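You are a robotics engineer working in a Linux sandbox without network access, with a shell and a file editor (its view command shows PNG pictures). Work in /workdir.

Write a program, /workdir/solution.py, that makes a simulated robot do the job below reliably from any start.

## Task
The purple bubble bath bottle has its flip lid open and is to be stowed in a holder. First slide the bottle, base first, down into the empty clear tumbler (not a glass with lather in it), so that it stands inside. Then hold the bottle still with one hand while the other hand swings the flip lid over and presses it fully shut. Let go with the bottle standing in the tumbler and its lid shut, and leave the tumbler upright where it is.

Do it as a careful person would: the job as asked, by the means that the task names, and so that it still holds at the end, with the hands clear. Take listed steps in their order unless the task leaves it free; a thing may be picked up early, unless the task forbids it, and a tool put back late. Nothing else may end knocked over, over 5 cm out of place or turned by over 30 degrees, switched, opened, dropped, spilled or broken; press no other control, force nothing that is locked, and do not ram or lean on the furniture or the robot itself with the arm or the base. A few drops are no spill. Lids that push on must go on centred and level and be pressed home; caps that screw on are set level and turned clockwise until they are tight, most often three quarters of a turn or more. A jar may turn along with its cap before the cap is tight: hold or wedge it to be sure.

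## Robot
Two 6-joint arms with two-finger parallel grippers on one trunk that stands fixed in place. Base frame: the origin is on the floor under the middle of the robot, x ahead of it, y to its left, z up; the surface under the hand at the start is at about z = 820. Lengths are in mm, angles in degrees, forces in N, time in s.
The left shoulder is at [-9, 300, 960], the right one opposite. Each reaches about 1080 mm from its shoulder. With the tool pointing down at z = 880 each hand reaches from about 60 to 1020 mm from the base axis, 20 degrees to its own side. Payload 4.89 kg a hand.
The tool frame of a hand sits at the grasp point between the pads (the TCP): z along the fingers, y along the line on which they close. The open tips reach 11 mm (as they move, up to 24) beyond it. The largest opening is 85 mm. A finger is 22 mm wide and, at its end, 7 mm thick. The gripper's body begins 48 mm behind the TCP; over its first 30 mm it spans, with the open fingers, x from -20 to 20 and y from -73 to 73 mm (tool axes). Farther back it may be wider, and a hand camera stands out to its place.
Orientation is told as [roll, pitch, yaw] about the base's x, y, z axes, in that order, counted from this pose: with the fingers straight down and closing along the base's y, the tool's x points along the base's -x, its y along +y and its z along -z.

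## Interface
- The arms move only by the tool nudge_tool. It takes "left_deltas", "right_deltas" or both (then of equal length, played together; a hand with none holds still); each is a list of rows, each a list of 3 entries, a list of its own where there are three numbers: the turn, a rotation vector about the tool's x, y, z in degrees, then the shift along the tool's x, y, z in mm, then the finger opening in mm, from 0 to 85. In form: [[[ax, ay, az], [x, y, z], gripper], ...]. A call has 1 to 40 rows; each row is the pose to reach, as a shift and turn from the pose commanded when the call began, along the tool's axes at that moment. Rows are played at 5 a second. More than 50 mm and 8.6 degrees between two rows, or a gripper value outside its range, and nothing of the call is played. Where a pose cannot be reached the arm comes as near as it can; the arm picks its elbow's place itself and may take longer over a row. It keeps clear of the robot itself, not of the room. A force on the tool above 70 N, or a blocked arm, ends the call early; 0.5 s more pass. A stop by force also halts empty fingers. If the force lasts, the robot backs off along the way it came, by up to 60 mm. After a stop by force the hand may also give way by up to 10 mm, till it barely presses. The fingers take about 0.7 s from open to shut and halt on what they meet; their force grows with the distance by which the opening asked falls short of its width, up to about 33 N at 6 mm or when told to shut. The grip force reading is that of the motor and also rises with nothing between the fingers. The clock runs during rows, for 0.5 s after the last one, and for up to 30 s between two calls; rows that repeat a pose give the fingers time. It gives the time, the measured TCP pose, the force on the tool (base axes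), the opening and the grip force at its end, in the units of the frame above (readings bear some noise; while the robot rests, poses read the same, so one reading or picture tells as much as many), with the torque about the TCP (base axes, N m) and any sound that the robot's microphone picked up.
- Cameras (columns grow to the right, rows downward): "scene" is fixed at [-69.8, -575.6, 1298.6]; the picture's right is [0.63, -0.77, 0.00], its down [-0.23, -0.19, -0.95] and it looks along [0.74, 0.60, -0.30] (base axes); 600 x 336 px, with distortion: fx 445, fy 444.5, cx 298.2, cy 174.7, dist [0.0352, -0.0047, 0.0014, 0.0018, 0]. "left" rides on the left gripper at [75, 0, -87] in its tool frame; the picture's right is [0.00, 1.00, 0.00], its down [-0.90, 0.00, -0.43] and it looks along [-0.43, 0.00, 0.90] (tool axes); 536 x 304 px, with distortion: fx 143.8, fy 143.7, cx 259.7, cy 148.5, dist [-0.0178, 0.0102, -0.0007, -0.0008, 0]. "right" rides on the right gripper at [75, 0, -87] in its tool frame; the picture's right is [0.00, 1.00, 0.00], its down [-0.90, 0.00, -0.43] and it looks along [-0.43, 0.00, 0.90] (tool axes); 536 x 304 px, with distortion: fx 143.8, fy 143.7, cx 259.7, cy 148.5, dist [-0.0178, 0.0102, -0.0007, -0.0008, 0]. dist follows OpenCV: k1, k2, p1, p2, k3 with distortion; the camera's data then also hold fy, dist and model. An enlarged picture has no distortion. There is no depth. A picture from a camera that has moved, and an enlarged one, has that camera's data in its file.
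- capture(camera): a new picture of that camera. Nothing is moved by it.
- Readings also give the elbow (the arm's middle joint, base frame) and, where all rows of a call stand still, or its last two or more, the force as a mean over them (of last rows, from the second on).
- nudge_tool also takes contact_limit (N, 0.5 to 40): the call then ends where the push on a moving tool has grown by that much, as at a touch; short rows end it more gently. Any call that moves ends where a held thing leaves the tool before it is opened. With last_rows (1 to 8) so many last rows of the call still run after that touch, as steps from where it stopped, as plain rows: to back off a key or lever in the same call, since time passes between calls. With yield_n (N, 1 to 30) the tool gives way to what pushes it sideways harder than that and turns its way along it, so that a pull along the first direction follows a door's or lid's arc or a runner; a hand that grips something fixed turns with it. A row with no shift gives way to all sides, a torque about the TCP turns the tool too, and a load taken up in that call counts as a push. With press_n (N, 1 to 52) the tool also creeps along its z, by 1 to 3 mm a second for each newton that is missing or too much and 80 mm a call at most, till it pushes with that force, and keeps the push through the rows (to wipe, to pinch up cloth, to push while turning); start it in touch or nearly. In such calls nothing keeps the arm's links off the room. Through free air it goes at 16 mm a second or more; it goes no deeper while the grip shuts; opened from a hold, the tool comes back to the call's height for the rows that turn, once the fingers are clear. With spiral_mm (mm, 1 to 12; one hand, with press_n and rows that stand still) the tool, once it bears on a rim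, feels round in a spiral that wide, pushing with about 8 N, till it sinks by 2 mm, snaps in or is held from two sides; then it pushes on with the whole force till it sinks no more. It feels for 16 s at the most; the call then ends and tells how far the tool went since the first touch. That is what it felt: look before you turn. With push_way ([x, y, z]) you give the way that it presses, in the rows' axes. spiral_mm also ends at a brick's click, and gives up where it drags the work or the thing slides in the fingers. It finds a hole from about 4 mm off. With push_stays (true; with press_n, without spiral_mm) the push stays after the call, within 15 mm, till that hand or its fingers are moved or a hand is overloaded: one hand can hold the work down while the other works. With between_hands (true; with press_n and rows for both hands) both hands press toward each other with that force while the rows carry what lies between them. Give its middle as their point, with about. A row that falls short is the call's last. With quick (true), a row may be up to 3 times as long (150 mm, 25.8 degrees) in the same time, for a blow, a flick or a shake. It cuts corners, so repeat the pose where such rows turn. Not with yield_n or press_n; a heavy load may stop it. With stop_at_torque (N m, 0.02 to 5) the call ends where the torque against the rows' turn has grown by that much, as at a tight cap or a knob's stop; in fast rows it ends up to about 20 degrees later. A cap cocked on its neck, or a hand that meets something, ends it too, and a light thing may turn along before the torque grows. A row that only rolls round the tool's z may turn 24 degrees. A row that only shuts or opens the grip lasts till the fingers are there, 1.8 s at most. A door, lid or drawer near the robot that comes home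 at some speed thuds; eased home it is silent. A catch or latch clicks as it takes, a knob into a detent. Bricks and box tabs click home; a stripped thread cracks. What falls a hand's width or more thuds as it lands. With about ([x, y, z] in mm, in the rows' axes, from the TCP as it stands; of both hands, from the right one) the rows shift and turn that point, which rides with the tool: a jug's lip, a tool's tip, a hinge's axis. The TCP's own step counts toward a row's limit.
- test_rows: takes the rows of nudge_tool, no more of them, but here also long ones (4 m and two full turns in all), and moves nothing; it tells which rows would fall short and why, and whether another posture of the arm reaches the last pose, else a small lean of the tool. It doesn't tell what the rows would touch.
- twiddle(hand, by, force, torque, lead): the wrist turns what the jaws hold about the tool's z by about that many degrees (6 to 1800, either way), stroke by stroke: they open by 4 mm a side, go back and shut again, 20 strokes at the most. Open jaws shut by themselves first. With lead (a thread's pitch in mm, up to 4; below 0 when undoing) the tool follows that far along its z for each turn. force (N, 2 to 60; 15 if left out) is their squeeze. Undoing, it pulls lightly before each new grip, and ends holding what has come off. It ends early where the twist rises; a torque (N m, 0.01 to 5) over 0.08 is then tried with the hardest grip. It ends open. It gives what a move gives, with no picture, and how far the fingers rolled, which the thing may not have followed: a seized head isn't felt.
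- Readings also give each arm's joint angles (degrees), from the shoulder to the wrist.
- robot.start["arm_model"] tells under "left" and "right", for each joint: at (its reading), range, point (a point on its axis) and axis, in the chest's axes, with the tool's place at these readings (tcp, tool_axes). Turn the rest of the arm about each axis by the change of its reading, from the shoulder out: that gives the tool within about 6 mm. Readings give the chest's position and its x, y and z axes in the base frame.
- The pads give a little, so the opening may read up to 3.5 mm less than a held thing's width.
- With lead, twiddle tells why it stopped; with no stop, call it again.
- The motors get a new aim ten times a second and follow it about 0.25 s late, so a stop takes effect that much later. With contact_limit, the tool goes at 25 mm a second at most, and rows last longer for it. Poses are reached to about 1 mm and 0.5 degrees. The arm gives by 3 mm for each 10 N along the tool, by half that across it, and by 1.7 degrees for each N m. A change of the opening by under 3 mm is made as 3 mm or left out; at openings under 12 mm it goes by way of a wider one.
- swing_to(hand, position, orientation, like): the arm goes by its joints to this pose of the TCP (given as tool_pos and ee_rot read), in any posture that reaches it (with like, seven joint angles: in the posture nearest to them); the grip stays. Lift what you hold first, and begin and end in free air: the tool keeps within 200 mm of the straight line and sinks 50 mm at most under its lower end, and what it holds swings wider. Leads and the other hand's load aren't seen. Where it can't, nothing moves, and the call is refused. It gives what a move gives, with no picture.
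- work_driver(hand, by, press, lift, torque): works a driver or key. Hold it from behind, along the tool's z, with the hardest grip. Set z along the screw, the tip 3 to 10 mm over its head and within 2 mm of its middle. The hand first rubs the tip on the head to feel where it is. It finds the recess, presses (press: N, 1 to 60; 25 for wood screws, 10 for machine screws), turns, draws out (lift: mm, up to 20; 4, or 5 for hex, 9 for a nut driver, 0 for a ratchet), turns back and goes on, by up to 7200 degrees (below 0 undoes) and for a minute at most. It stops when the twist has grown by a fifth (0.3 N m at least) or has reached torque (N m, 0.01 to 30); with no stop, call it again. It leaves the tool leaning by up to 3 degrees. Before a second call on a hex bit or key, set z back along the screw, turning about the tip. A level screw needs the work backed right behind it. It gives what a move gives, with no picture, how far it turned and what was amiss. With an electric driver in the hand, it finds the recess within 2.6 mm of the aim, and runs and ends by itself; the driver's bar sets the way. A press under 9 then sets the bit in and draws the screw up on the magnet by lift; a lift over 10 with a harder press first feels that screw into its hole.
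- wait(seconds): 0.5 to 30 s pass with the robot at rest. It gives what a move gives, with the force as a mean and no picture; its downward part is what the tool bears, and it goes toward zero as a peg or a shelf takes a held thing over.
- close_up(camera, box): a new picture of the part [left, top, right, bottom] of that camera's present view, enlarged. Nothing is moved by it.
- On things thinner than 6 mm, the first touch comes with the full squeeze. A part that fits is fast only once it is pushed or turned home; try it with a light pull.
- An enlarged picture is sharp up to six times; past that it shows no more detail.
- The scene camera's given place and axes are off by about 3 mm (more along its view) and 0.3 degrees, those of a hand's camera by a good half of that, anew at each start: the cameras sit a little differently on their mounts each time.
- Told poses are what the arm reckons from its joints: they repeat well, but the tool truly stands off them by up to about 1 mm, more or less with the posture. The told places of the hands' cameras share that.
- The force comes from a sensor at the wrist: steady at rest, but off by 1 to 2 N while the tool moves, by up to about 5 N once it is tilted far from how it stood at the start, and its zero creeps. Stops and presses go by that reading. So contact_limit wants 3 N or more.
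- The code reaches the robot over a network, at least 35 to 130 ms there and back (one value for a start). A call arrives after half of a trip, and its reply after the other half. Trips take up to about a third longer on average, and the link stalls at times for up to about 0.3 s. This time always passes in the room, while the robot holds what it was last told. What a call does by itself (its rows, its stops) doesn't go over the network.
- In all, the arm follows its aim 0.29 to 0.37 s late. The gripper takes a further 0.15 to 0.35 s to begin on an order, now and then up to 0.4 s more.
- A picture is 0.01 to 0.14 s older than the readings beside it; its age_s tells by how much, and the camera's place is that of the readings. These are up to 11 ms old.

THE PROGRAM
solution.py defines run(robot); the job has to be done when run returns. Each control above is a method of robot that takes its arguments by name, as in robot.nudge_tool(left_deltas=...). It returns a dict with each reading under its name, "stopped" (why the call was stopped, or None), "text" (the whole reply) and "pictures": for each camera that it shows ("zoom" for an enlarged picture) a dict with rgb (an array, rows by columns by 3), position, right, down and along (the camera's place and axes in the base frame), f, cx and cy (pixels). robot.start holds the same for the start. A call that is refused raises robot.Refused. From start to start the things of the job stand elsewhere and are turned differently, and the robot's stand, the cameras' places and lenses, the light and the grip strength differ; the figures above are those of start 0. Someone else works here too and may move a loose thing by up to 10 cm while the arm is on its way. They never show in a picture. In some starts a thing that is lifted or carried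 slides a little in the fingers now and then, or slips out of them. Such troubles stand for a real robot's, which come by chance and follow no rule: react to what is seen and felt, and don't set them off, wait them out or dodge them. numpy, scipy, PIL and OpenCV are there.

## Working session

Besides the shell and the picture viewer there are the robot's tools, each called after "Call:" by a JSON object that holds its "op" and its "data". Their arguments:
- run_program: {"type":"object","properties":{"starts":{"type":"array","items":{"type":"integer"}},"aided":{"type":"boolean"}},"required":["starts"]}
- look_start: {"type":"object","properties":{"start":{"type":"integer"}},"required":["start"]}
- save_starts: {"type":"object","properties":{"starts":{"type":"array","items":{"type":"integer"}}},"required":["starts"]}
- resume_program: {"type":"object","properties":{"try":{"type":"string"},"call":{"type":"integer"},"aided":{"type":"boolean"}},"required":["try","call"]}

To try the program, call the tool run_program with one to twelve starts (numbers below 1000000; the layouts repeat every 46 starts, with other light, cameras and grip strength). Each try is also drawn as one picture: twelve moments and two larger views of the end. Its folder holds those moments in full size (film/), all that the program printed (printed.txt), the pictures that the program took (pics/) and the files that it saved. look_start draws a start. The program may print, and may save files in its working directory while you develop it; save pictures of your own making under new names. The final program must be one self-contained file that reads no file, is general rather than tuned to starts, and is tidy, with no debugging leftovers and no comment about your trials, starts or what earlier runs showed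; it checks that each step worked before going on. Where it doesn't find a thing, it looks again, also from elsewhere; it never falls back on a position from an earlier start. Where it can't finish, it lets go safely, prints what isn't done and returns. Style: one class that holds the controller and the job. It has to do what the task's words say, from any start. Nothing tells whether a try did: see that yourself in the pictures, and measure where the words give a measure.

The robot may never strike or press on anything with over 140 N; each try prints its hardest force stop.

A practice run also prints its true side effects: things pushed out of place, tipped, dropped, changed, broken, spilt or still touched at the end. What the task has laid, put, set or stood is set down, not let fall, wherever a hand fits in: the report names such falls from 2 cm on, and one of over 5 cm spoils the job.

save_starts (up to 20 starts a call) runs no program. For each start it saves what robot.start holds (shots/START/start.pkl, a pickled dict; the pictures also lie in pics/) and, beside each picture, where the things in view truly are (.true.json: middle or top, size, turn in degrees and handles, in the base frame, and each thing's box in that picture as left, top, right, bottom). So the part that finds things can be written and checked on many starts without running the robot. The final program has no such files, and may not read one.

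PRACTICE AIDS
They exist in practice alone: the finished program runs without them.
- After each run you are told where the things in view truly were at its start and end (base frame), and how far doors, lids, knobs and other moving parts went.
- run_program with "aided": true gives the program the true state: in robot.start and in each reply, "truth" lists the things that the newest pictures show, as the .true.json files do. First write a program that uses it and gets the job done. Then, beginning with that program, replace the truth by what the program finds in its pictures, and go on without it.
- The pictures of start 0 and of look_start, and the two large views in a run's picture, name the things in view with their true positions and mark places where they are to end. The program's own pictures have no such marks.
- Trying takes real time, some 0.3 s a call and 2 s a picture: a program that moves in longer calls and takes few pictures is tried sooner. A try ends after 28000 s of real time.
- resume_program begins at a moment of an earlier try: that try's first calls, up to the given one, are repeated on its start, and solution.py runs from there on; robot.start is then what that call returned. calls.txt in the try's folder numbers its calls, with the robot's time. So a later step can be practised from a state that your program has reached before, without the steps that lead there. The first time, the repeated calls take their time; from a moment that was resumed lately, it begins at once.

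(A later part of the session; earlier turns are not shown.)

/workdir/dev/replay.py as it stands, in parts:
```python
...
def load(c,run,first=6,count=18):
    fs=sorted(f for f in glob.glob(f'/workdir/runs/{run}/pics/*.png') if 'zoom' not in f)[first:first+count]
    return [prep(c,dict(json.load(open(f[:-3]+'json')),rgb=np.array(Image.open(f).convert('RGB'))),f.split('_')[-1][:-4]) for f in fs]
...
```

Call:
{"op": "run_program", "data": {"starts": [173,179,181,138,148,154,161,164,165,167,168,170]}}

```text
start 173: the program ran to its end; ended at 230 s after 135 calls; force stops 0; side effects: none; picture: runs/039_start173/film.png
truly, at the start (base frame, mm): bubble bath bottle middle [595.0, -78.0, 908.0], turned -128.0 degrees; spare tumbler middle [442.0, -194.0, 866.0], turned -121.0 degrees; bubble bath bottle flip lid middle [619.0, -96.0, 1014.0], turned to 110.0 degrees (shut 0.0, open 150.0)
truly, at the end (base frame, mm): bubble bath bottle middle [443.0, -194.0, 945.0], turned -179.0 degrees; spare tumbler middle [442.0, -195.0, 866.0], turned -120.0 degrees; bubble bath bottle flip lid middle [445.0, -192.0, 1037.0], turned to -0.0 degrees (shut 0.0, open 150.0)
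truly, parts that move: bubble bath bottle flip lid turns from 0 (shut) to 150 (open) degrees: 110 at the start, -0 to 110.3 on the way, -0 at the end; wall cabinet mirror door turns from 0 (shut) to 105 (open) degrees: 0 at the start, 0 to 0 on the way, 0 at the end; dish soap pump slides from 0 (shut) to 15 (open) mm: -0 at the start, -0 to -0 on the way, -0 at the end; top right drawer slides from 0 (shut) to 380 (open) mm: 0 at the start, 0 to 0 on the way, 0 at the end
Done: the bottle stands in the tumbler with its lid shut.

start 179: the program ran to its end; ended at 736 s after 445 calls; force stops 0; side effects: shower gel on the floor; picture: runs/039_start179/film.png
truly, at the start (base frame, mm): bubble bath bottle middle [420.0, 570.0, 908.0], turned 100.0 degrees; spare tumbler middle [476.0, 89.0, 866.0], turned -60.0 degrees; bubble bath bottle flip lid middle [391.0, 564.0, 1014.0], turned to 110.0 degrees (shut 0.0, open 150.0); white lid middle [685.0, 495.0, 1030.0], turned -60.0 degrees; lid middle [430.0, 709.0, 964.0], turned -90.0 degrees; deodorant can middle [430.0, 709.0, 897.0], turned -90.0 degrees; water bottle middle [685.0, 495.0, 926.0], turned -60.0 degrees; dish soap pump middle [773.0, 549.0, 991.0], slid to -0.0 (shut 0.0, open 15.0)
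truly, at the end (base frame, mm): bubble bath bottle middle [-167.0, 773.0, 22.0], turned -129.0 degrees; spare tumbler middle [476.0, 89.0, 866.0], turned -60.0 degrees; bubble bath bottle flip lid middle [-239.0, 831.0, 23.0], turned to 0.0 degrees (shut 0.0, open 150.0)
truly, parts that move: bubble bath bottle flip lid turns from 0 (shut) to 150 (open) degrees: 110 at the start, 0 to 110 on the way, 0 at the end; dish soap pump slides from 0 (shut) to 15 (open) mm: -0 at the start, -0 to -0 on the way, -0 at the end; foam soap pump slides from 0 (shut) to 15 (open) mm: -0 at the start, -0 to -0 on the way, -0 at the end; tap lever turns from 0 (shut) to 25 (open) degrees: -0 at the start, -0 to -0 on the way, -0 at the end; temperature lever turns from -45 (shut) to 45 (open) degrees: -3 at the start, -3 to -3 on the way, -3 at the end; socket lid turns from 0 (shut) to 100 (open) degrees: -0 at the start, -0 to -0 on the way, -0 at the end; top left drawer slides from 0 (shut) to 380 (open) mm: 0 at the start, 0 to 0 on the way, 0 at the end
Setback: the bottle has slipped out of the hand.
Setback: the bottle is not in sight.
Setback: the bottle is not in sight.
Setback: the bottle is not in sight.
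Setback: the bottle is not in sight.
Setback: the bottle is not in sight.
Setback: the bottle is not in sight.
Setback: the bottle is not in sight.
Setback: the bottle is not in sight.
Setback: the bottle is not in sight.
Setback: the bottle is not in sight.
Setback: the bottle is not in sight.
Not done: the bottle is not known to stand in the tumbler.
Not done: the lid is not known to be pressed shut.

start 181: the program ran to its end; ended at 286 s after 175 calls; force stops 0; side effects: none; picture: runs/039_start181/film.png
truly, at the start (base frame, mm): bubble bath bottle middle [355.0, 528.0, 908.0], turned 96.0 degrees; spare tumbler middle [541.0, 241.0, 866.0], turned -71.0 degrees; bubble bath bottle flip lid middle [325.0, 525.0, 1014.0], turned to 110.0 degrees (shut 0.0, open 150.0); lid middle [430.0, 700.0, 964.0], turned -90.0 degrees; white lid middle [685.0, 495.0, 1030.0], turned -60.0 degrees
truly, at the end (base frame, mm): bubble bath bottle middle [541.0, 241.0, 944.0], turned 36.0 degrees; spare tumbler middle [541.0, 242.0, 866.0], turned -75.0 degrees; bubble bath bottle flip lid middle [542.0, 241.0, 1036.0], turned to -0.0 degrees (shut 0.0, open 150.0)
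truly, parts that move: bubble bath bottle flip lid turns from 0 (shut) to 150 (open) degrees: 110 at the start, -0 to 111.1 on the way, -0 at the end; dish soap pump slides from 0 (shut) to 15 (open) mm: -0 at the start, -0 to -0 on the way, -0 at the end; foam soap pump slides from 0 (shut) to 15 (open) mm: -0 at the start, -0 to -0 on the way, -0 at the end; tap lever turns from 0 (shut) to 25 (open) degrees: -0 at the start, -0 to -0 on the way, -0 at the end; temperature lever turns from -45 (shut) to 45 (open) degrees: -3 at the start, -3 to -3 on the way, -3 at the end; socket lid turns from 0 (shut) to 100 (open) degrees: -0 at the start, -0 to -0 on the way, -0 at the end; brown hair clip wing turns from 0 (shut) to 50 (open) degrees: -0 at the start, -0 to -0 on the way, -0 at the end
Setback: the bottle has slid too far in the fingers.
Done: the bottle stands in the tumbler with its lid shut.

start 138: the program ran to its end; ended at 158 s after 107 calls; force stops 0; side effects: none; picture: runs/039_start138/film.png
truly, at the start (base frame, mm): bubble bath bottle middle [581.0, -44.0, 908.0], turned -57.0 degrees; spare tumbler middle [508.0, -206.0, 866.0], turned 61.0 degrees; bubble bath bottle flip lid middle [606.0, -28.0, 1014.0], turned to 110.0 degrees (shut 0.0, open 150.0)
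truly, at the end (base frame, mm): bubble bath bottle middle [506.0, -207.0, 943.0], turned -60.0 degrees; spare tumbler middle [507.0, -207.0, 866.0], turned 61.0 degrees; bubble bath bottle flip lid middle [504.0, -207.0, 1036.0], turned to -0.0 degrees (shut 0.0, open 150.0)
truly, parts that move: bubble bath bottle flip lid turns from 0 (shut) to 150 (open) degrees: 110 at the start, -0 to 110.2 on the way, -0 at the end; wall cabinet mirror door turns from 0 (shut) to 105 (open) degrees: 0 at the start, 0 to 0 on the way, 0 at the end; dish soap pump slides from 0 (shut) to 15 (open) mm: -0 at the start, -0 to -0 on the way, -0 at the end; top right drawer slides from 0 (shut) to 380 (open) mm: 0 at the start, 0 to 0 on the way, 0 at the end
Done: the bottle stands in the tumbler with its lid shut.

start 148: the program ran to its end; ended at 183 s after 107 calls; force stops 0; side effects: none; picture: runs/039_start148/film.png
truly, at the start (base frame, mm): bubble bath bottle middle [903.0, 61.0, 908.0], turned -54.0 degrees; spare tumbler middle [843.0, -52.0, 866.0], turned 127.0 degrees; bubble bath bottle flip lid middle [927.0, 78.0, 1014.0], turned to 110.0 degrees (shut 0.0, open 150.0); wall cabinet mirror door middle [391.0, 587.0, 1429.0], turned to 0.0 degrees (shut 0.0, open 105.0)
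truly, at the end (base frame, mm): bubble bath bottle middle [844.0, -52.0, 943.0], turned -44.0 degrees; spare tumbler middle [843.0, -52.0, 866.0], turned 127.0 degrees; bubble bath bottle flip lid middle [844.0, -51.0, 1036.0], turned to -0.0 degrees (shut 0.0, open 150.0)
truly, parts that move: bubble bath bottle flip lid turns from 0 (shut) to 150 (open) degrees: 110 at the start, -0 to 110.3 on the way, -0 at the end; wall cabinet mirror door turns from 0 (shut) to 105 (open) degrees: 0 at the start, 0 to 0 on the way, 0 at the end; dish soap pump slides from 0 (shut) to 15 (open) mm: -0 at the start, -0 to -0 on the way, -0 at the end; brown hair clip wing turns from 0 (shut) to 50 (open) degrees: -0 at the start, -0 to -0 on the way, -0 at the end
Done: the bottle stands in the tumbler with its lid shut.

start 154: the program ran to its end; ended at 211 s after 114 calls; force stops 0; side effects: none; picture: runs/039_start154/film.png
truly, at the start (base frame, mm): bubble bath bottle middle [471.0, 633.0, 908.0], turned 97.0 degrees; spare tumbler middle [488.0, 199.0, 866.0], turned -170.0 degrees; bubble bath bottle flip lid middle [442.0, 629.0, 1014.0], turned to 110.0 degrees (shut 0.0, open 150.0); wall cabinet mirror door middle [41.0, 937.0, 1429.0], turned to 0.0 degrees (shut 0.0, open 105.0); lid middle [430.0, 731.0, 964.0], turned -90.0 degrees; deodorant can middle [430.0, 731.0, 897.0], turned -90.0 degrees
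truly, at the end (base frame, mm): bubble bath bottle middle [487.0, 198.0, 945.0], turned 12.0 degrees; spare tumbler middle [488.0, 199.0, 866.0], turned -174.0 degrees; bubble bath bottle flip lid middle [487.0, 196.0, 1037.0], turned to -0.0 degrees (shut 0.0, open 150.0)
truly, parts that move: bubble bath bottle flip lid turns from 0 (shut) to 150 (open) degrees: 110 at the start, -0 to 110.4 on the way, -0 at the end; wall cabinet mirror door turns from 0 (shut) to 105 (open) degrees: 0 at the start, 0 to 0 on the way, 0 at the end; dish soap pump slides from 0 (shut) to 15 (open) mm: -0 at the start, -0 to -0 on the way, -0 at the end; tap lever turns from 0 (shut) to 25 (open) degrees: -0 at the start, -0 to -0 on the way, -0 at the end; temperature lever turns from -45 (shut) to 45 (open) degrees: -3 at the start, -3 to -3 on the way, -3 at the end; foam soap pump slides from 0 (shut) to 15 (open) mm: -0 at the start, -0 to -0 on the way, -0 at the end
Done: the bottle stands in the tumbler with its lid shut.

start 161: the program ran to its end; ended at 201 s after 110 calls; force stops 0; side effects: none; picture: runs/039_start161/film.png
truly, at the start (base frame, mm): bubble bath bottle middle [844.0, 231.0, 908.0], turned 63.0 degrees; spare tumbler middle [740.0, -113.0, 866.0], turned 50.0 degrees; bubble bath bottle flip lid middle [818.0, 244.0, 1014.0], turned to 110.0 degrees (shut 0.0, open 150.0)
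truly, at the end (base frame, mm): bubble bath bottle middle [740.0, -111.0, 945.0], turned 48.0 degrees; spare tumbler middle [740.0, -112.0, 866.0], turned 54.0 degrees; bubble bath bottle flip lid middle [741.0, -110.0, 1037.0], turned to -0.0 degrees (shut 0.0, open 150.0)
truly, parts that move: bubble bath bottle flip lid turns from 0 (shut) to 150 (open) degrees: 110 at the start, -0 to 110.3 on the way, -0 at the end; wall cabinet mirror door turns from 0 (shut) to 105 (open) degrees: 0 at the start, 0 to 0 on the way, 0 at the end; dish soap pump slides from 0 (shut) to 15 (open) mm: -0 at the start, -0 to -0 on the way, -0 at the end; top left drawer slides from 0 (shut) to 380 (open) mm: 0 at the start, 0 to 0 on the way, 0 at the end; top right drawer slides from 0 (shut) to 380 (open) mm: 0 at the start, 0 to 0 on the way, 0 at the end; brown hair clip wing turns from 0 (shut) to 50 (open) degrees: -0 at the start, -0 to -0 on the way, -0 at the end; hair dryer switch slides from 0 (shut) to 22 (open) mm: -0 at the start, -0 to -0 on the way, -0 at the end
Done: the bottle stands in the tumbler with its lid shut.

start 164: the program ran to its end; ended at 181 s after 108 calls; force stops 0; side effects: none; picture: runs/039_start164/film.png
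truly, at the start (base frame, mm): bubble bath bottle middle [726.0, 159.0, 908.0], turned 27.0 degrees; spare tumbler middle [530.0, -204.0, 866.0], turned -66.0 degrees; bubble bath bottle flip lid middle [712.0, 186.0, 1014.0], turned to 110.0 degrees (shut 0.0, open 150.0)
truly, at the end (base frame, mm): bubble bath bottle middle [532.0, -205.0, 944.0], turned 1.0 degrees; spare tumbler middle [531.0, -204.0, 866.0], turned -68.0 degrees; bubble bath bottle flip lid middle [533.0, -206.0, 1036.0], turned to -0.0 degrees (shut 0.0, open 150.0)
truly, parts that move: bubble bath bottle flip lid turns from 0 (shut) to 150 (open) degrees: 110 at the start, -0 to 110.3 on the way, -0 at the end; wall cabinet mirror door turns from 0 (shut) to 105 (open) degrees: 0 at the start, 0 to 0 on the way, 0 at the end; dish soap pump slides from 0 (shut) to 15 (open) mm: -0 at the start, -0 to -0 on the way, -0 at the end; top right drawer slides from 0 (shut) to 380 (open) mm: 0 at the start, 0 to 0 on the way, 0 at the end; top left drawer slides from 0 (shut) to 380 (open) mm: 0 at the start, 0 to 0 on the way, 0 at the end
Done: the bottle stands in the tumbler with its lid shut.

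start 165: the program ran to its end; ended at 549 s after 294 calls; force stops 0; side effects: none; picture: runs/039_start165/film.png
truly, at the start (base frame, mm): bubble bath bottle middle [526.0, 555.0, 908.0], turned 75.0 degrees; spare tumbler middle [481.0, 150.0, 866.0], turned -152.0 degrees; bubble bath bottle flip lid middle [497.0, 563.0, 1014.0], turned to 110.0 degrees (shut 0.0, open 150.0); white lid middle [685.0, 495.0, 1030.0], turned -60.0 degrees; lid middle [430.0, 638.0, 964.0], turned -90.0 degrees; deodorant can middle [430.0, 638.0, 897.0], turned -90.0 degrees; dish soap pump middle [773.0, 549.0, 991.0], slid to -0.0 (shut 0.0, open 15.0); water bottle middle [685.0, 495.0, 926.0], turned -60.0 degrees; paper bag middle [672.0, 697.0, 881.0]; dish soap bottle middle [775.0, 555.0, 889.0], turned -70.0 degrees; face cloth middle [677.0, 694.0, 833.0], its own corners [[618.0, 756.0, 825.0], [614.0, 747.0, 830.0], [599.0, 737.0, 832.0], [620.0, 756.0, 840.0]], 28% lying open
truly, at the end (base frame, mm): bubble bath bottle middle [482.0, 151.0, 943.0], turned -63.0 degrees; spare tumbler middle [481.0, 151.0, 866.0], turned -151.0 degrees; bubble bath bottle flip lid middle [483.0, 150.0, 1035.0], turned to -0.0 degrees (shut 0.0, open 150.0)
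truly, parts that move: bubble bath bottle flip lid turns from 0 (shut) to 150 (open) degrees: 110 at the start, 0 to 110.1 on the way, -0 at the end; dish soap pump slides from 0 (shut) to 15 (open) mm: -0 at the start, -0 to -0 on the way, -0 at the end; foam soap pump slides from 0 (shut) to 15 (open) mm: -0 at the start, -0 to -0 on the way, -0 at the end; tap lever turns from 0 (shut) to 25 (open) degrees: -0 at the start, -0 to -0 on the way, -0 at the end; temperature lever turns from -45 (shut) to 45 (open) degrees: -3 at the start, -3 to -3 on the way, -3 at the end; socket lid turns from 0 (shut) to 100 (open) degrees: -0 at the start, -0 to -0 on the way, -0 at the end; brown hair clip wing turns from 0 (shut) to 50 (open) degrees: -0 at the start, -0 to -0 on the way, -0 at the end; hair dryer switch slides from 0 (shut) to 22 (open) mm: -0 at the start, -0 to -0 on the way, -0 at the end
Setback: the bottle has slipped out of the hand.
Setback: the bottle has slipped out of the hand.
Done: the bottle stands in the tumbler with its lid shut.

start 167: the program ran to its end; ended at 206 s after 107 calls; force stops 0; side effects: none; picture: runs/039_start167/film.png
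truly, at the start (base frame, mm): bubble bath bottle middle [707.0, -48.0, 908.0], turned -10.0 degrees; spare tumbler middle [516.0, -55.0, 866.0], turned 110.0 degrees; bubble bath bottle flip lid middle [712.0, -19.0, 1014.0], turned to 110.0 degrees (shut 0.0, open 150.0); lid middle [811.0, 250.0, 964.0], turned -135.0 degrees
truly, at the end (base frame, mm): bubble bath bottle middle [518.0, -59.0, 942.0], turned -24.0 degrees; spare tumbler middle [515.0, -55.0, 866.0], turned 113.0 degrees; bubble bath bottle flip lid middle [522.0, -63.0, 1034.0], turned to -0.0 degrees (shut 0.0, open 150.0)
truly, parts that move: bubble bath bottle flip lid turns from 0 (shut) to 150 (open) degrees: 110 at the start, -0 to 110.3 on the way, -0 at the end; wall cabinet mirror door turns from 0 (shut) to 105 (open) degrees: 0 at the start, 0 to 0 on the way, 0 at the end; dish soap pump slides from 0 (shut) to 15 (open) mm: -0 at the start, -0 to -0 on the way, -0 at the end; top right drawer slides from 0 (shut) to 380 (open) mm: 0 at the start, 0 to 0 on the way, 0 at the end; brown hair clip wing turns from 0 (shut) to 50 (open) degrees: -0 at the start, -0 to -0 on the way, -0 at the end
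Done: the bottle stands in the tumbler with its lid shut.

start 168: the program ran to its end; ended at 186 s after 106 calls; force stops 0; side effects: none; picture: runs/039_start168/film.png
truly, at the start (base frame, mm): bubble bath bottle middle [420.0, 445.0, 908.0], turned 127.0 degrees; spare tumbler middle [394.0, 237.0, 866.0], turned -138.0 degrees; bubble bath bottle flip lid middle [396.0, 427.0, 1014.0], turned to 110.0 degrees (shut 0.0, open 150.0); white lid middle [685.0, 495.0, 1030.0], turned -60.0 degrees; lid middle [348.0, 750.0, 964.0], turned -90.0 degrees; water bottle middle [685.0, 495.0, 926.0], turned -60.0 degrees
truly, at the end (base frame, mm): bubble bath bottle middle [398.0, 244.0, 941.0], turned 61.0 degrees; spare tumbler middle [393.0, 238.0, 866.0], turned -137.0 degrees; bubble bath bottle flip lid middle [403.0, 252.0, 1033.0], turned to -0.0 degrees (shut 0.0, open 150.0)
truly, parts that move: bubble bath bottle flip lid turns from 0 (shut) to 150 (open) degrees: 110 at the start, -0 to 110.3 on the way, -0 at the end; dish soap pump slides from 0 (shut) to 15 (open) mm: -0 at the start, -0 to -0 on the way, -0 at the end; foam soap pump slides from 0 (shut) to 15 (open) mm: -0 at the start, -0 to -0 on the way, -0 at the end; tap lever turns from 0 (shut) to 25 (open) degrees: -0 at the start, -0 to -0 on the way, -0 at the end; temperature lever turns from -45 (shut) to 45 (open) degrees: -3 at the start, -3 to -3 on the way, -3 at the end; socket lid turns from 0 (shut) to 100 (open) degrees: -0 at the start, -0 to -0 on the way, -0 at the end; top right drawer slides from 0 (shut) to 380 (open) mm: 0 at the start, 0 to 0 on the way, 0 at the end
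Done: the bottle stands in the tumbler with its lid shut.

start 170: the program ran to its end; ended at 181 s after 112 calls; force stops 0; side effects: none; picture: runs/039_start170/film.png
truly, at the start (base frame, mm): bubble bath bottle middle [502.0, -129.0, 908.0], turned -111.0 degrees; spare tumbler middle [412.0, -397.0, 866.0], turned -23.0 degrees; bubble bath bottle flip lid middle [530.0, -139.0, 1014.0], turned to 110.0 degrees (shut 0.0, open 150.0)
truly, at the end (base frame, mm): bubble bath bottle middle [413.0, -399.0, 944.0], turned -72.0 degrees; spare tumbler middle [411.0, -397.0, 866.0], turned -27.0 degrees; bubble bath bottle flip lid middle [414.0, -401.0, 1037.0], turned to -0.0 degrees (shut 0.0, open 150.0)
truly, parts that move: bubble bath bottle flip lid turns from 0 (shut) to 150 (open) degrees: 110 at the start, -0 to 110.3 on the way, -0 at the end; wall cabinet mirror door turns from 0 (shut) to 105 (open) degrees: 0 at the start, 0 to 0 on the way, 0 at the end; dish soap pump slides from 0 (shut) to 15 (open) mm: -0 at the start, -0 to -0 on the way, -0 at the end; top right drawer slides from 0 (shut) to 380 (open) mm: 0 at the start, 0 to 0 on the way, 0 at the end; drain stopper turns from 0 (shut) to 90 (open) degrees: 90 at the start, 90 to 90 on the way, 90 at the end
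Done: the bottle stands in the tumbler with its lid shut.
```

View /workdir/runs/039_start179/film.png

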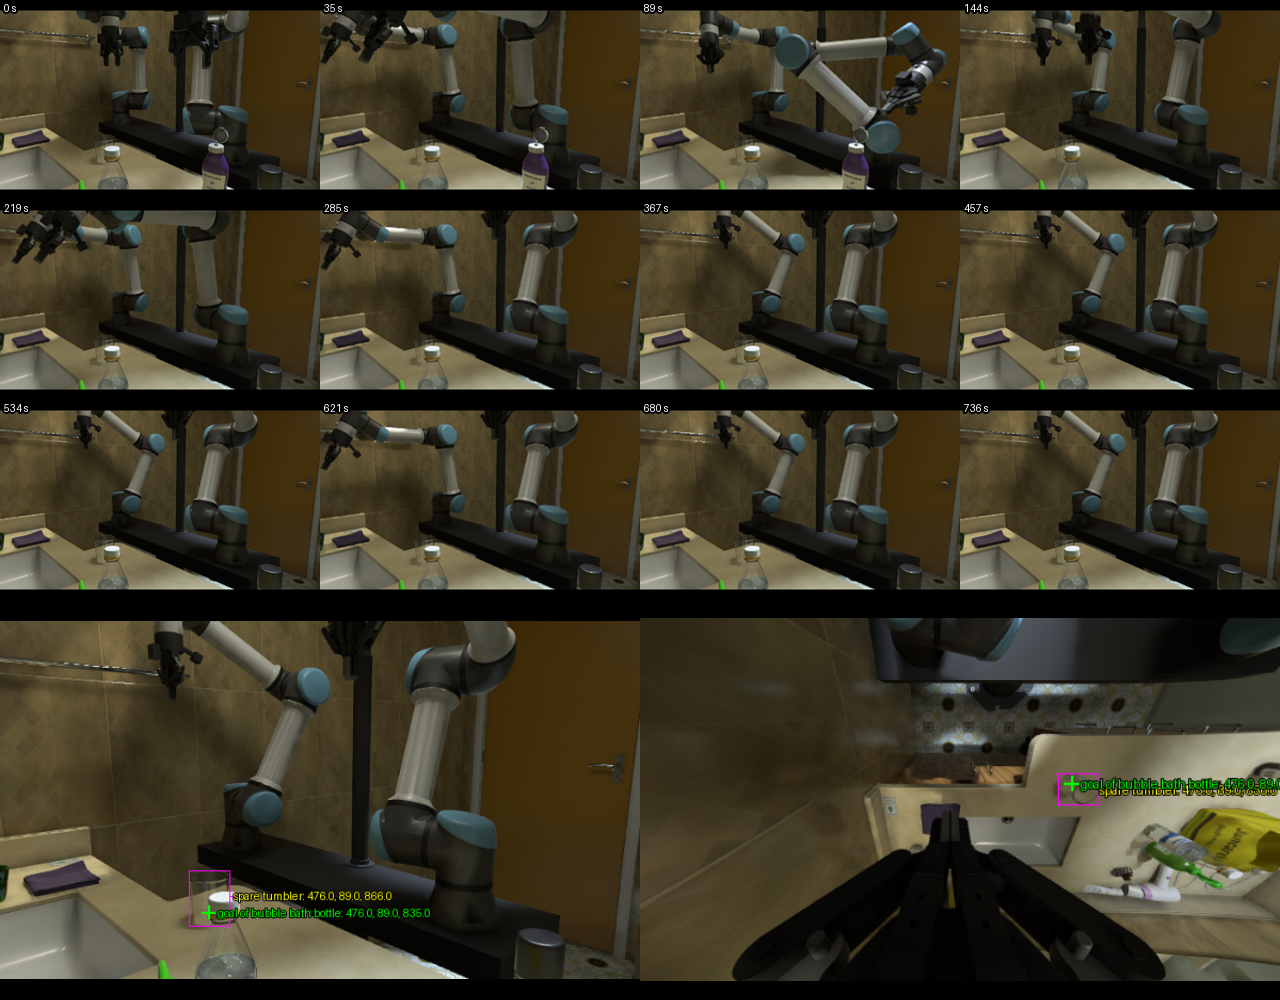

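```bash
cd /workdir; cp dev/main.py dev/main_039.py; sed -n '48,80p' runs/039_start179/calls.txt | tr '\n' ';'; echo; python - <<'E'
import glob,json
for f in sorted(glob.glob('/workdir/runs/039_start179/pics/*.json'))[22:48]:
    j=json.load(open(f)); print(f.split('/')[-1][:-5],j['position'],j['along'])
E
```

```text
48 92.5 s nudge_tool;49 98.0 s nudge_tool;50 102.8 s nudge_tool;51 105.2 s nudge_tool;52 110.7 s nudge_tool;53 112.0 s nudge_tool;54 112.0 s close_up;55 112.1 s close_up;56 112.2 s close_up;57 114.4 s nudge_tool;58 114.4 s close_up;59 114.4 s close_up;60 114.5 s close_up;61 116.7 s nudge_tool;62 116.8 s close_up;63 116.8 s close_up;64 116.9 s close_up;65 119.1 s nudge_tool;66 121.3 s nudge_tool;67 126.7 s nudge_tool;68 128.0 s nudge_tool;69 129.7 s nudge_tool;70 135.0 s nudge_tool;71 136.3 s nudge_tool;72 136.3 s capture;73 136.4 s capture;74 136.4 s capture;75 138.2 s nudge_tool;76 138.2 s capture;77 139.9 s nudge_tool;78 139.9 s capture;79 141.9 s nudge_tool;80 141.9 s capture;
042_left [609.3, 261.0, 1268.5] [0.8242, 0.0006, -0.5663]
046_scene [907.8, 875.6, 1203.8] [-0.6754, -0.7176, -0.1697]
052_zoom [171.5, 601.0, 1055.9] [0.9895, -0.1274, -0.0685]
053_zoom [523.3, 347.5, 1053.4] [-0.4244, 0.9035, -0.0593]
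054_zoom [907.8, 875.6, 1203.8] [-0.6754, -0.7176, -0.1697]
068_zoom [455.2, 365.6, 1054.0] [-0.178, 0.9691, -0.171]
069_zoom [253.5, 110.4, 1159.1] [0.3367, 0.9394, -0.0655]
070_zoom [907.8, 875.6, 1203.8] [-0.6754, -0.7176, -0.1697]
072_zoom [453.5, 386.7, 965.5] [-0.1884, 0.9682, -0.1642]
073_zoom [253.6, 110.3, 1159.1] [0.3367, 0.9394, -0.0656]
074_zoom [907.8, 875.6, 1203.8] [-0.6754, -0.7176, -0.1697]
076_zoom [441.1, 454.7, 916.5] [-0.1974, 0.9669, -0.1616]
077_zoom [253.6, 110.3, 1159.0] [0.3367, 0.9394, -0.0657]
078_zoom [907.8, 875.6, 1203.8] [-0.6754, -0.7176, -0.1697]
089_left [253.7, 339.6, 1397.0] [0.4319, -0.0002, -0.9019]
090_right [256.3, -340.8, 1397.2] [0.4301, 0.0069, -0.9027]
091_scene [907.8, 875.6, 1203.8] [-0.6754, -0.7176, -0.1697]
093_left [275.6, 320.2, 1306.4] [0.5038, -0.0031, -0.8638]
095_right [277.6, -319.9, 1306.3] [0.5081, -0.001, -0.8613]
097_left [336.4, 189.3, 1305.6] [0.5067, 0.0036, -0.8621]
100_right [339.1, -189.3, 1304.6] [0.5074, -0.0013, -0.8617]
102_left [429.9, 319.2, 1298.0] [0.5784, 0.0052, -0.8157]
104_right [431.3, -320.1, 1298.1] [0.5745, 0.0006, -0.8186]
106_left [448.7, 180.9, 1284.6] [0.7015, -0.0061, -0.7126]
109_right [451.8, -179.1, 1284.0] [0.7025, -0.0013, -0.7117]
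111_left [511.6, 310.1, 1259.3] [0.7919, 0.003, -0.6107]
```

```bash
cd /workdir; python - <<'E'
import glob,re,numpy as np
n=0
for f in sorted(glob.glob('runs/*/log.txt')):
    L=open(f).read().split('\n'); last=None; picks=0
    for i,l in enumerate(L):
        m=re.search(r'close_on B \[(.*?)\] yaw (\S+) tilt (\S+).*gap (\S+)',l)
        if m: last=m; n+=1
        if 'left the tool' in l:
            g=re.search(r'#(\d+) (\w+) .*?\[(-?\d+, -?\d+, -?\d+|-?[\d.]+, -?[\d.]+, -?[\d.]+)\] F.*gap (\S+)',l)
            nb=next((re.search(r'find_bottle.* B \[(.*?)\] yaw (\S+) tilt (\S+)',k) for k in L[i:] if 'find_bottle' in k and ' B ' in k),None)
            if g and last and float(g[4])<25: print(f.split('/')[1],'pick',np.round(eval(last[1])).tolist(),last[2],'t',last[3],'gap',last[4],'| at',np.round(eval(g[3])).tolist(),'| then',nb and (np.round(eval(nb[1])).tolist(),nb[2],nb[3]))
print(n)
E
```

```text
019_start1 pick [692.0, -73.0, 840.0] 23 t 90.5 gap 66.4 | at [650.0, 25.0, 923.0] | then ([691.0, -76.0, 833.0], '24', '90.8')
019_start1 pick [689.0, -70.0, 840.0] 23 t 90.6 gap 66.4 | at [647.0, 28.0, 936.0] | then ([689.0, -66.0, 833.0], '23', '90.8')
025_start13 pick [873.0, 68.0, 821.0] 61 t 0.1 gap 66.5 | at [839.0, 18.0, 1043.0] | then ([866.0, 57.0, 820.0], '74', '0.6')
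025_start25 pick [866.0, 29.0, 820.0] -13 t 0.6 gap 40.8 | at [763.0, -11.0, 1056.0] | then ([896.0, 64.0, 836.0], '-180', '90.8')
033_start60 pick [735.0, -98.0, 820.0] -109 t 0.4 gap 40.8 | at [568.0, -206.0, 1079.0] | then ([661.0, -190.0, 837.0], '-6', '90.8')
035_start77 pick [923.0, 271.0, 820.0] -52 t 0.4 gap 66.5 | at [795.0, 100.0, 1080.0] | then ([826.0, 137.0, 836.0], '-80', '90.4')
113
```

Call:
{"op": "run_program", "data": {"starts": [139,140,141,142,143,144,145,146,147,149,150,151]}}

```text
start 139: the program ran to its end; ended at 208 s after 127 calls; force stops 0; side effects: none; picture: runs/040_start139/film.png
truly, at the start (base frame, mm): bubble bath bottle middle [825.0, 131.0, 908.0], turned -149.0 degrees; spare tumbler middle [559.0, -98.0, 866.0], turned -137.0 degrees; bubble bath bottle flip lid middle [840.0, 105.0, 1014.0], turned to 110.0 degrees (shut 0.0, open 150.0); lid middle [820.0, 241.0, 964.0], turned -135.0 degrees; deodorant can middle [820.0, 241.0, 897.0], turned -135.0 degrees; wall cabinet mirror door middle [762.0, 634.0, 1429.0], turned to 0.0 degrees (shut 0.0, open 105.0); white lid middle [870.0, -170.0, 1030.0], turned -105.0 degrees
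truly, at the end (base frame, mm): bubble bath bottle middle [565.0, -95.0, 943.0], turned -144.0 degrees; spare tumbler middle [558.0, -99.0, 866.0], turned -137.0 degrees; bubble bath bottle flip lid middle [574.0, -90.0, 1035.0], turned to -0.0 degrees (shut 0.0, open 150.0)
truly, parts that move: bubble bath bottle flip lid turns from 0 (shut) to 150 (open) degrees: 110 at the start, -0 to 110.6 on the way, -0 at the end; wall cabinet mirror door turns from 0 (shut) to 105 (open) degrees: 0 at the start, 0 to 0 on the way, 0 at the end; dish soap pump slides from 0 (shut) to 15 (open) mm: -0 at the start, -0 to -0 on the way, -0 at the end; top right drawer slides from 0 (shut) to 380 (open) mm: 0 at the start, 0 to 0 on the way, 0 at the end; top left drawer slides from 0 (shut) to 380 (open) mm: 0 at the start, 0 to 0 on the way, 0 at the end
Done: the bottle stands in the tumbler with its lid shut.

start 140: the program ran to its end; ended at 442 s after 266 calls; force stops 0; side effects: none; picture: runs/040_start140/film.png
truly, at the start (base frame, mm): bubble bath bottle middle [759.0, -57.0, 908.0], turned 3.0 degrees; spare tumbler middle [508.0, -223.0, 866.0], turned -145.0 degrees; bubble bath bottle flip lid middle [757.0, -27.0, 1014.0], turned to 110.0 degrees (shut 0.0, open 150.0); lid middle [742.0, 64.0, 964.0], turned -135.0 degrees; white lid middle [870.0, -170.0, 1030.0], turned -105.0 degrees
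truly, at the end (base frame, mm): bubble bath bottle middle [509.0, -221.0, 945.0], turned -61.0 degrees; spare tumbler middle [508.0, -222.0, 866.0], turned -145.0 degrees; bubble bath bottle flip lid middle [510.0, -220.0, 1037.0], turned to -0.0 degrees (shut 0.0, open 150.0)
truly, parts that move: bubble bath bottle flip lid turns from 0 (shut) to 150 (open) degrees: 110 at the start, -0 to 110 on the way, -0 at the end; wall cabinet mirror door turns from 0 (shut) to 105 (open) degrees: 0 at the start, 0 to 0 on the way, 0 at the end; dish soap pump slides from 0 (shut) to 15 (open) mm: -0 at the start, -0 to -0 on the way, -0 at the end; top right drawer slides from 0 (shut) to 380 (open) mm: 0 at the start, 0 to 0 on the way, 0 at the end; brown hair clip wing turns from 0 (shut) to 50 (open) degrees: -0 at the start, -0 to -0 on the way, -0 at the end; hair dryer switch slides from 0 (shut) to 22 (open) mm: -0 at the start, -0 to -0 on the way, -0 at the end
Setback: the bottle has slid too far in the fingers.
Setback: the bottle has slipped out of the hand.
Done: the bottle stands in the tumbler with its lid shut.

start 141: the program ran to its end; ended at 191 s after 111 calls; force stops 0; side effects: none; picture: runs/040_start141/film.png
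truly, at the start (base frame, mm): bubble bath bottle middle [794.0, 241.0, 908.0], turned -134.0 degrees; spare tumbler middle [513.0, -125.0, 866.0], turned -165.0 degrees; bubble bath bottle flip lid middle [815.0, 220.0, 1014.0], turned to 110.0 degrees (shut 0.0, open 150.0); wall cabinet mirror door middle [762.0, 634.0, 1429.0], turned to 0.0 degrees (shut 0.0, open 105.0)
truly, at the end (base frame, mm): bubble bath bottle middle [512.0, -126.0, 943.0], turned 180.0 degrees; spare tumbler middle [513.0, -126.0, 866.0], turned -163.0 degrees; bubble bath bottle flip lid middle [510.0, -126.0, 1036.0], turned to -0.0 degrees (shut 0.0, open 150.0)
truly, parts that move: bubble bath bottle flip lid turns from 0 (shut) to 150 (open) degrees: 110 at the start, -0 to 110.4 on the way, -0 at the end; wall cabinet mirror door turns from 0 (shut) to 105 (open) degrees: 0 at the start, 0 to 0 on the way, 0 at the end; dish soap pump slides from 0 (shut) to 15 (open) mm: -0 at the start, -0 to -0 on the way, -0 at the end; top right drawer slides from 0 (shut) to 380 (open) mm: 0 at the start, 0 to 0 on the way, 0 at the end; top left drawer slides from 0 (shut) to 380 (open) mm: 0 at the start, 0 to 0 on the way, 0 at the end
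Done: the bottle stands in the tumbler with its lid shut.

start 142: the program ran to its end; ended at 182 s after 109 calls; force stops 0; side effects: none; picture: runs/040_start142/film.png
truly, at the start (base frame, mm): bubble bath bottle middle [689.0, -155.0, 908.0], turned 141.0 degrees; spare tumbler middle [390.0, -420.0, 866.0], turned 16.0 degrees; bubble bath bottle flip lid middle [670.0, -178.0, 1014.0], turned to 110.0 degrees (shut 0.0, open 150.0); lid middle [738.0, 60.0, 964.0], turned -135.0 degrees; deodorant can middle [738.0, 60.0, 897.0], turned -135.0 degrees
truly, at the end (base frame, mm): bubble bath bottle middle [390.0, -421.0, 943.0], turned 48.0 degrees; spare tumbler middle [390.0, -421.0, 866.0], turned 15.0 degrees; bubble bath bottle flip lid middle [391.0, -421.0, 1036.0], turned to -0.0 degrees (shut 0.0, open 150.0)
truly, parts that move: bubble bath bottle flip lid turns from 0 (shut) to 150 (open) degrees: 110 at the start, -0 to 110.3 on the way, -0 at the end; wall cabinet mirror door turns from 0 (shut) to 105 (open) degrees: 0 at the start, 0 to 0 on the way, 0 at the end; dish soap pump slides from 0 (shut) to 15 (open) mm: -0 at the start, -0 to -0 on the way, -0 at the end; top right drawer slides from 0 (shut) to 380 (open) mm: 0 at the start, 0 to 0 on the way, 0 at the end; brown hair clip wing turns from 0 (shut) to 50 (open) degrees: -0 at the start, -0 to -0 on the way, -0 at the end; tap lever turns from 0 (shut) to 25 (open) degrees: -0 at the start, -0 to -0 on the way, -0 at the end; temperature lever turns from -45 (shut) to 45 (open) degrees: -3 at the start, -3 to -3 on the way, -3 at the end; drain stopper turns from 0 (shut) to 90 (open) degrees: 90 at the start, 90 to 90 on the way, 90 at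 the end
Done: the bottle stands in the tumbler with its lid shut.

start 143: the program ran to its end; ended at 728 s after 386 calls; force stops 0; side effects: none; picture: runs/040_start143/film.png
truly, at the start (base frame, mm): bubble bath bottle middle [372.0, 472.0, 908.0], turned -45.0 degrees; spare tumbler middle [354.0, 284.0, 866.0], turned -100.0 degrees; bubble bath bottle flip lid middle [393.0, 493.0, 1014.0], turned to 110.0 degrees (shut 0.0, open 150.0); lid middle [395.0, 750.0, 964.0], turned -90.0 degrees; white lid middle [685.0, 495.0, 1030.0], turned -60.0 degrees; deodorant can middle [395.0, 750.0, 897.0], turned -90.0 degrees; water bottle middle [685.0, 495.0, 926.0], turned -60.0 degrees; dish soap pump middle [773.0, 549.0, 991.0], slid to -0.0 (shut 0.0, open 15.0)
truly, at the end (base frame, mm): bubble bath bottle middle [360.0, 285.0, 943.0], turned 12.0 degrees; spare tumbler middle [356.0, 279.0, 866.0], turned -99.0 degrees; bubble bath bottle flip lid middle [364.0, 292.0, 1035.0], turned to -0.0 degrees (shut 0.0, open 150.0)
truly, parts that move: bubble bath bottle flip lid turns from 0 (shut) to 150 (open) degrees: 110 at the start, 0 to 110 on the way, -0 at the end; dish soap pump slides from 0 (shut) to 15 (open) mm: -0 at the start, -0 to -0 on the way, -0 at the end; foam soap pump slides from 0 (shut) to 15 (open) mm: -0 at the start, -0 to -0 on the way, -0 at the end; tap lever turns from 0 (shut) to 25 (open) degrees: -0 at the start, -0 to -0 on the way, -0 at the end; temperature lever turns from -45 (shut) to 45 (open) degrees: -3 at the start, -3 to -3 on the way, -3 at the end; socket lid turns from 0 (shut) to 100 (open) degrees: -0 at the start, -0 to -0 on the way, -0 at the end; top right drawer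 slides from 0 (shut) to 380 (open) mm: 0 at the start, 0 to 0 on the way, 0 at the end; brown hair clip wing turns from 0 (shut) to 50 (open) degrees: -0 at the start, -0 to -0 on the way, -0 at the end
Setback: the bottle has slipped out of the hand.
Setback: the right arm was stopped: stopped in row 5 (right hand): the held thing left the tool; the commanded pose is now the measured one.
Setback: the bottle has slipped out of the hand.
Setback: the bottle has slipped out of the hand.
Setback: this grip leaves no room to swing the lid.
Done: the bottle stands in the tumbler with its lid shut.

start 144: the program ran to its end; ended at 314 s after 176 calls; force stops 0; side effects: none; picture: runs/040_start144/film.png
truly, at the start (base frame, mm): bubble bath bottle middle [840.0, 58.0, 908.0], turned 127.0 degrees; spare tumbler middle [510.0, -112.0, 866.0], turned 122.0 degrees; bubble bath bottle flip lid middle [816.0, 40.0, 1014.0], turned to 110.0 degrees (shut 0.0, open 150.0); white lid middle [834.0, -205.0, 1030.0], turned -105.0 degrees; water bottle middle [834.0, -205.0, 926.0], turned -105.0 degrees
truly, at the end (base frame, mm): bubble bath bottle middle [514.0, -116.0, 942.0], turned 131.0 degrees; spare tumbler middle [509.0, -112.0, 866.0], turned 123.0 degrees; bubble bath bottle flip lid middle [520.0, -122.0, 1034.0], turned to -0.0 degrees (shut 0.0, open 150.0)
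truly, parts that move: bubble bath bottle flip lid turns from 0 (shut) to 150 (open) degrees: 110 at the start, -0 to 110 on the way, -0 at the end; wall cabinet mirror door turns from 0 (shut) to 105 (open) degrees: 0 at the start, 0 to 0 on the way, 0 at the end; dish soap pump slides from 0 (shut) to 15 (open) mm: -0 at the start, -0 to -0 on the way, -0 at the end; top right drawer slides from 0 (shut) to 380 (open) mm: 0 at the start, 0 to 0 on the way, 0 at the end; top left drawer slides from 0 (shut) to 380 (open) mm: 0 at the start, 0 to 0 on the way, 0 at the end
Setback: the bottle has slid too far in the fingers.
Done: the bottle stands in the tumbler with its lid shut.

start 145: the program ran to its end; ended at 205 s after 113 calls; force stops 0; side effects: none; picture: runs/040_start145/film.png
truly, at the start (base frame, mm): bubble bath bottle middle [572.0, -279.0, 908.0], turned 37.0 degrees; spare tumbler middle [522.0, -158.0, 866.0], turned -153.0 degrees; bubble bath bottle flip lid middle [554.0, -255.0, 1014.0], turned to 110.0 degrees (shut 0.0, open 150.0); tap lever middle [682.0, -744.0, 970.0], turned to -0.0 degrees (shut 0.0, open 25.0); temperature lever middle [692.0, -753.0, 953.0], turned to -3.0 degrees (shut -45.0, open 45.0)
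truly, at the end (base frame, mm): bubble bath bottle middle [523.0, -157.0, 945.0], turned 1.0 degrees; spare tumbler middle [521.0, -159.0, 866.0], turned -154.0 degrees; bubble bath bottle flip lid middle [526.0, -155.0, 1038.0], turned to -0.0 degrees (shut 0.0, open 150.0)
truly, parts that move: bubble bath bottle flip lid turns from 0 (shut) to 150 (open) degrees: 110 at the start, -0 to 110.3 on the way, -0 at the end; tap lever turns from 0 (shut) to 25 (open) degrees: -0 at the start, -0 to -0 on the way, -0 at the end; temperature lever turns from -45 (shut) to 45 (open) degrees: -3 at the start, -3 to -3 on the way, -3 at the end; wall cabinet mirror door turns from 0 (shut) to 105 (open) degrees: 0 at the start, 0 to 0 on the way, 0 at the end; dish soap pump slides from 0 (shut) to 15 (open) mm: -0 at the start, -0 to -0 on the way, -0 at the end; top right drawer slides from 0 (shut) to 380 (open) mm: 0 at the start, 0 to 0 on the way, 0 at the end
Done: the bottle stands in the tumbler with its lid shut.

start 146: the program ran to its end; ended at 178 s after 113 calls; force stops 0; side effects: none; picture: runs/040_start146/film.png
truly, at the start (base frame, mm): bubble bath bottle middle [573.0, 330.0, 908.0], turned -177.0 degrees; spare tumbler middle [430.0, 405.0, 866.0], turned -159.0 degrees; bubble bath bottle flip lid middle [575.0, 300.0, 1014.0], turned to 110.0 degrees (shut 0.0, open 150.0); lid middle [430.0, 661.0, 964.0], turned -90.0 degrees; white lid middle [685.0, 495.0, 1030.0], turned -60.0 degrees; deodorant can middle [430.0, 661.0, 897.0], turned -90.0 degrees; water bottle middle [685.0, 495.0, 926.0], turned -60.0 degrees
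truly, at the end (base frame, mm): bubble bath bottle middle [432.0, 405.0, 945.0], turned -131.0 degrees; spare tumbler middle [430.0, 405.0, 866.0], turned -161.0 degrees; bubble bath bottle flip lid middle [433.0, 405.0, 1038.0], turned to -0.0 degrees (shut 0.0, open 150.0)
truly, parts that move: bubble bath bottle flip lid turns from 0 (shut) to 150 (open) degrees: 110 at the start, -0 to 110.3 on the way, -0 at the end; dish soap pump slides from 0 (shut) to 15 (open) mm: -0 at the start, -0 to -0 on the way, -0 at the end; foam soap pump slides from 0 (shut) to 15 (open) mm: -0 at the start, -0 to -0 on the way, -0 at the end; tap lever turns from 0 (shut) to 25 (open) degrees: -0 at the start, -0 to -0 on the way, -0 at the end; temperature lever turns from -45 (shut) to 45 (open) degrees: -3 at the start, -3 to -3 on the way, -3 at the end; socket lid turns from 0 (shut) to 100 (open) degrees: -0 at the start, -0 to -0 on the way, -0 at the end; brown hair clip wing turns from 0 (shut) to 50 (open) degrees: -0 at the start, -0 to -0 on the way, -0 at the end; top right drawer slides from 0 (shut) to 380 (open) mm: 0 at the start, 0 to 0 on the way, 0 at the end
Done: the bottle stands in the tumbler with its lid shut.

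start 147: the program ran to its end; ended at 179 s after 109 calls; force stops 0; side effects: none; picture: runs/040_start147/film.png
truly, at the start (base frame, mm): bubble bath bottle middle [644.0, -35.0, 908.0], turned 163.0 degrees; spare tumbler middle [537.0, -283.0, 866.0], turned 93.0 degrees; bubble bath bottle flip lid middle [635.0, -63.0, 1014.0], turned to 110.0 degrees (shut 0.0, open 150.0); lid middle [705.0, 26.0, 964.0], turned -135.0 degrees; deodorant can middle [705.0, 26.0, 897.0], turned -135.0 degrees; white lid middle [834.0, -205.0, 1030.0], turned -105.0 degrees
truly, at the end (base frame, mm): bubble bath bottle middle [538.0, -285.0, 945.0], turned 142.0 degrees; spare tumbler middle [538.0, -283.0, 866.0], turned 96.0 degrees; bubble bath bottle flip lid middle [538.0, -287.0, 1038.0], turned to -0.0 degrees (shut 0.0, open 150.0)
truly, parts that move: bubble bath bottle flip lid turns from 0 (shut) to 150 (open) degrees: 110 at the start, -0 to 110.3 on the way, -0 at the end; wall cabinet mirror door turns from 0 (shut) to 105 (open) degrees: 0 at the start, 0 to 0 on the way, 0 at the end; dish soap pump slides from 0 (shut) to 15 (open) mm: -0 at the start, -0 to -0 on the way, -0 at the end; top right drawer slides from 0 (shut) to 380 (open) mm: 0 at the start, 0 to 0 on the way, 0 at the end
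Done: the bottle stands in the tumbler with its lid shut.

start 149: the program ran to its end; ended at 196 s after 107 calls; force stops 0; side effects: none; picture: runs/040_start149/film.png
truly, at the start (base frame, mm): bubble bath bottle middle [687.0, -68.0, 908.0], turned -124.0 degrees; spare tumbler middle [405.0, -274.0, 866.0], turned -71.0 degrees; bubble bath bottle flip lid middle [712.0, -84.0, 1014.0], turned to 110.0 degrees (shut 0.0, open 150.0); white lid middle [870.0, -170.0, 1030.0], turned -105.0 degrees
truly, at the end (base frame, mm): bubble bath bottle middle [405.0, -274.0, 945.0], turned 133.0 degrees; spare tumbler middle [404.0, -274.0, 866.0], turned -68.0 degrees; bubble bath bottle flip lid middle [406.0, -275.0, 1038.0], turned to -0.0 degrees (shut 0.0, open 150.0)
truly, parts that move: bubble bath bottle flip lid turns from 0 (shut) to 150 (open) degrees: 110 at the start, -0 to 110.3 on the way, -0 at the end; wall cabinet mirror door turns from 0 (shut) to 105 (open) degrees: 0 at the start, 0 to 0 on the way, 0 at the end; dish soap pump slides from 0 (shut) to 15 (open) mm: -0 at the start, -0 to -0 on the way, -0 at the end; top right drawer slides from 0 (shut) to 380 (open) mm: 0 at the start, 0 to 0 on the way, 0 at the end; brown hair clip wing turns from 0 (shut) to 50 (open) degrees: -0 at the start, -0 to -0 on the way, -0 at the end
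Done: the bottle stands in the tumbler with its lid shut.

start 150: the program ran to its end; ended at 212 s after 116 calls; force stops 0; side effects: none; picture: runs/040_start150/film.png
truly, at the start (base frame, mm): bubble bath bottle middle [415.0, 169.0, 908.0], turned 49.0 degrees; spare tumbler middle [366.0, 21.0, 866.0], turned -89.0 degrees; bubble bath bottle flip lid middle [392.0, 188.0, 1014.0], turned to 110.0 degrees (shut 0.0, open 150.0); white lid middle [685.0, 445.0, 1030.0], turned -60.0 degrees; lid middle [430.0, 585.0, 964.0], turned -90.0 degrees; deodorant can middle [430.0, 585.0, 897.0], turned -90.0 degrees; dish soap pump middle [773.0, 499.0, 991.0], slid to -0.0 (shut 0.0, open 15.0); water bottle middle [685.0, 445.0, 926.0], turned -60.0 degrees; paper bag middle [672.0, 647.0, 881.0]; dish soap bottle middle [775.0, 505.0, 889.0], turned -70.0 degrees; face cloth middle [677.0, 644.0, 833.0], its own corners [[618.0, 706.0, 825.0], [614.0, 697.0, 830.0], [599.0, 687.0, 832.0], [620.0, 706.0, 840.0]], 28% lying open
truly, at the end (base frame, mm): bubble bath bottle middle [365.0, 20.0, 944.0], turned 109.0 degrees; spare tumbler middle [366.0, 21.0, 866.0], turned -88.0 degrees; bubble bath bottle flip lid middle [366.0, 19.0, 1036.0], turned to -0.0 degrees (shut 0.0, open 150.0); lid middle [430.0, 585.0, 964.0], turned -90.0 degrees
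truly, parts that move: bubble bath bottle flip lid turns from 0 (shut) to 150 (open) degrees: 110 at the start, -0 to 110.4 on the way, -0 at the end; dish soap pump slides from 0 (shut) to 15 (open) mm: -0 at the start, -0 to -0 on the way, -0 at the end; tap lever turns from 0 (shut) to 25 (open) degrees: -0 at the start, -0 to -0 on the way, -0 at the end; temperature lever turns from -45 (shut) to 45 (open) degrees: -3 at the start, -3 to -3 on the way, -3 at the end; foam soap pump slides from 0 (shut) to 15 (open) mm: -0 at the start, -0 to -0 on the way, -0 at the end
Done: the bottle stands in the tumbler with its lid shut.

start 151: the program ran to its end; ended at 217 s after 109 calls; force stops 0; side effects: none; picture: runs/040_start151/film.png
truly, at the start (base frame, mm): bubble bath bottle middle [873.0, 67.0, 908.0], turned 61.0 degrees; spare tumbler middle [608.0, -222.0, 866.0], turned 163.0 degrees; bubble bath bottle flip lid middle [847.0, 82.0, 1014.0], turned to 110.0 degrees (shut 0.0, open 150.0); white lid middle [870.0, -170.0, 1030.0], turned -105.0 degrees
truly, at the end (base frame, mm): bubble bath bottle middle [609.0, -222.0, 945.0], turned 36.0 degrees; spare tumbler middle [608.0, -222.0, 866.0], turned 160.0 degrees; bubble bath bottle flip lid middle [610.0, -223.0, 1038.0], turned to -0.0 degrees (shut 0.0, open 150.0)
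truly, parts that move: bubble bath bottle flip lid turns from 0 (shut) to 150 (open) degrees: 110 at the start, -0 to 110.4 on the way, -0 at the end; wall cabinet mirror door turns from 0 (shut) to 105 (open) degrees: 0 at the start, 0 to 0 on the way, 0 at the end; dish soap pump slides from 0 (shut) to 15 (open) mm: -0 at the start, -0 to -0 on the way, -0 at the end; top right drawer slides from 0 (shut) to 380 (open) mm: 0 at the start, 0 to 0 on the way, 0 at the end; brown hair clip wing turns from 0 (shut) to 50 (open) degrees: -0 at the start, -0 to -0 on the way, -0 at the end; hair dryer switch slides from 0 (shut) to 22 (open) mm: -0 at the start, -0 to -0 on the way, -0 at the end; top left drawer slides from 0 (shut) to 380 (open) mm: 0 at the start, 0 to 0 on the way, 0 at the end
Done: the bottle stands in the tumbler with its lid shut.
```

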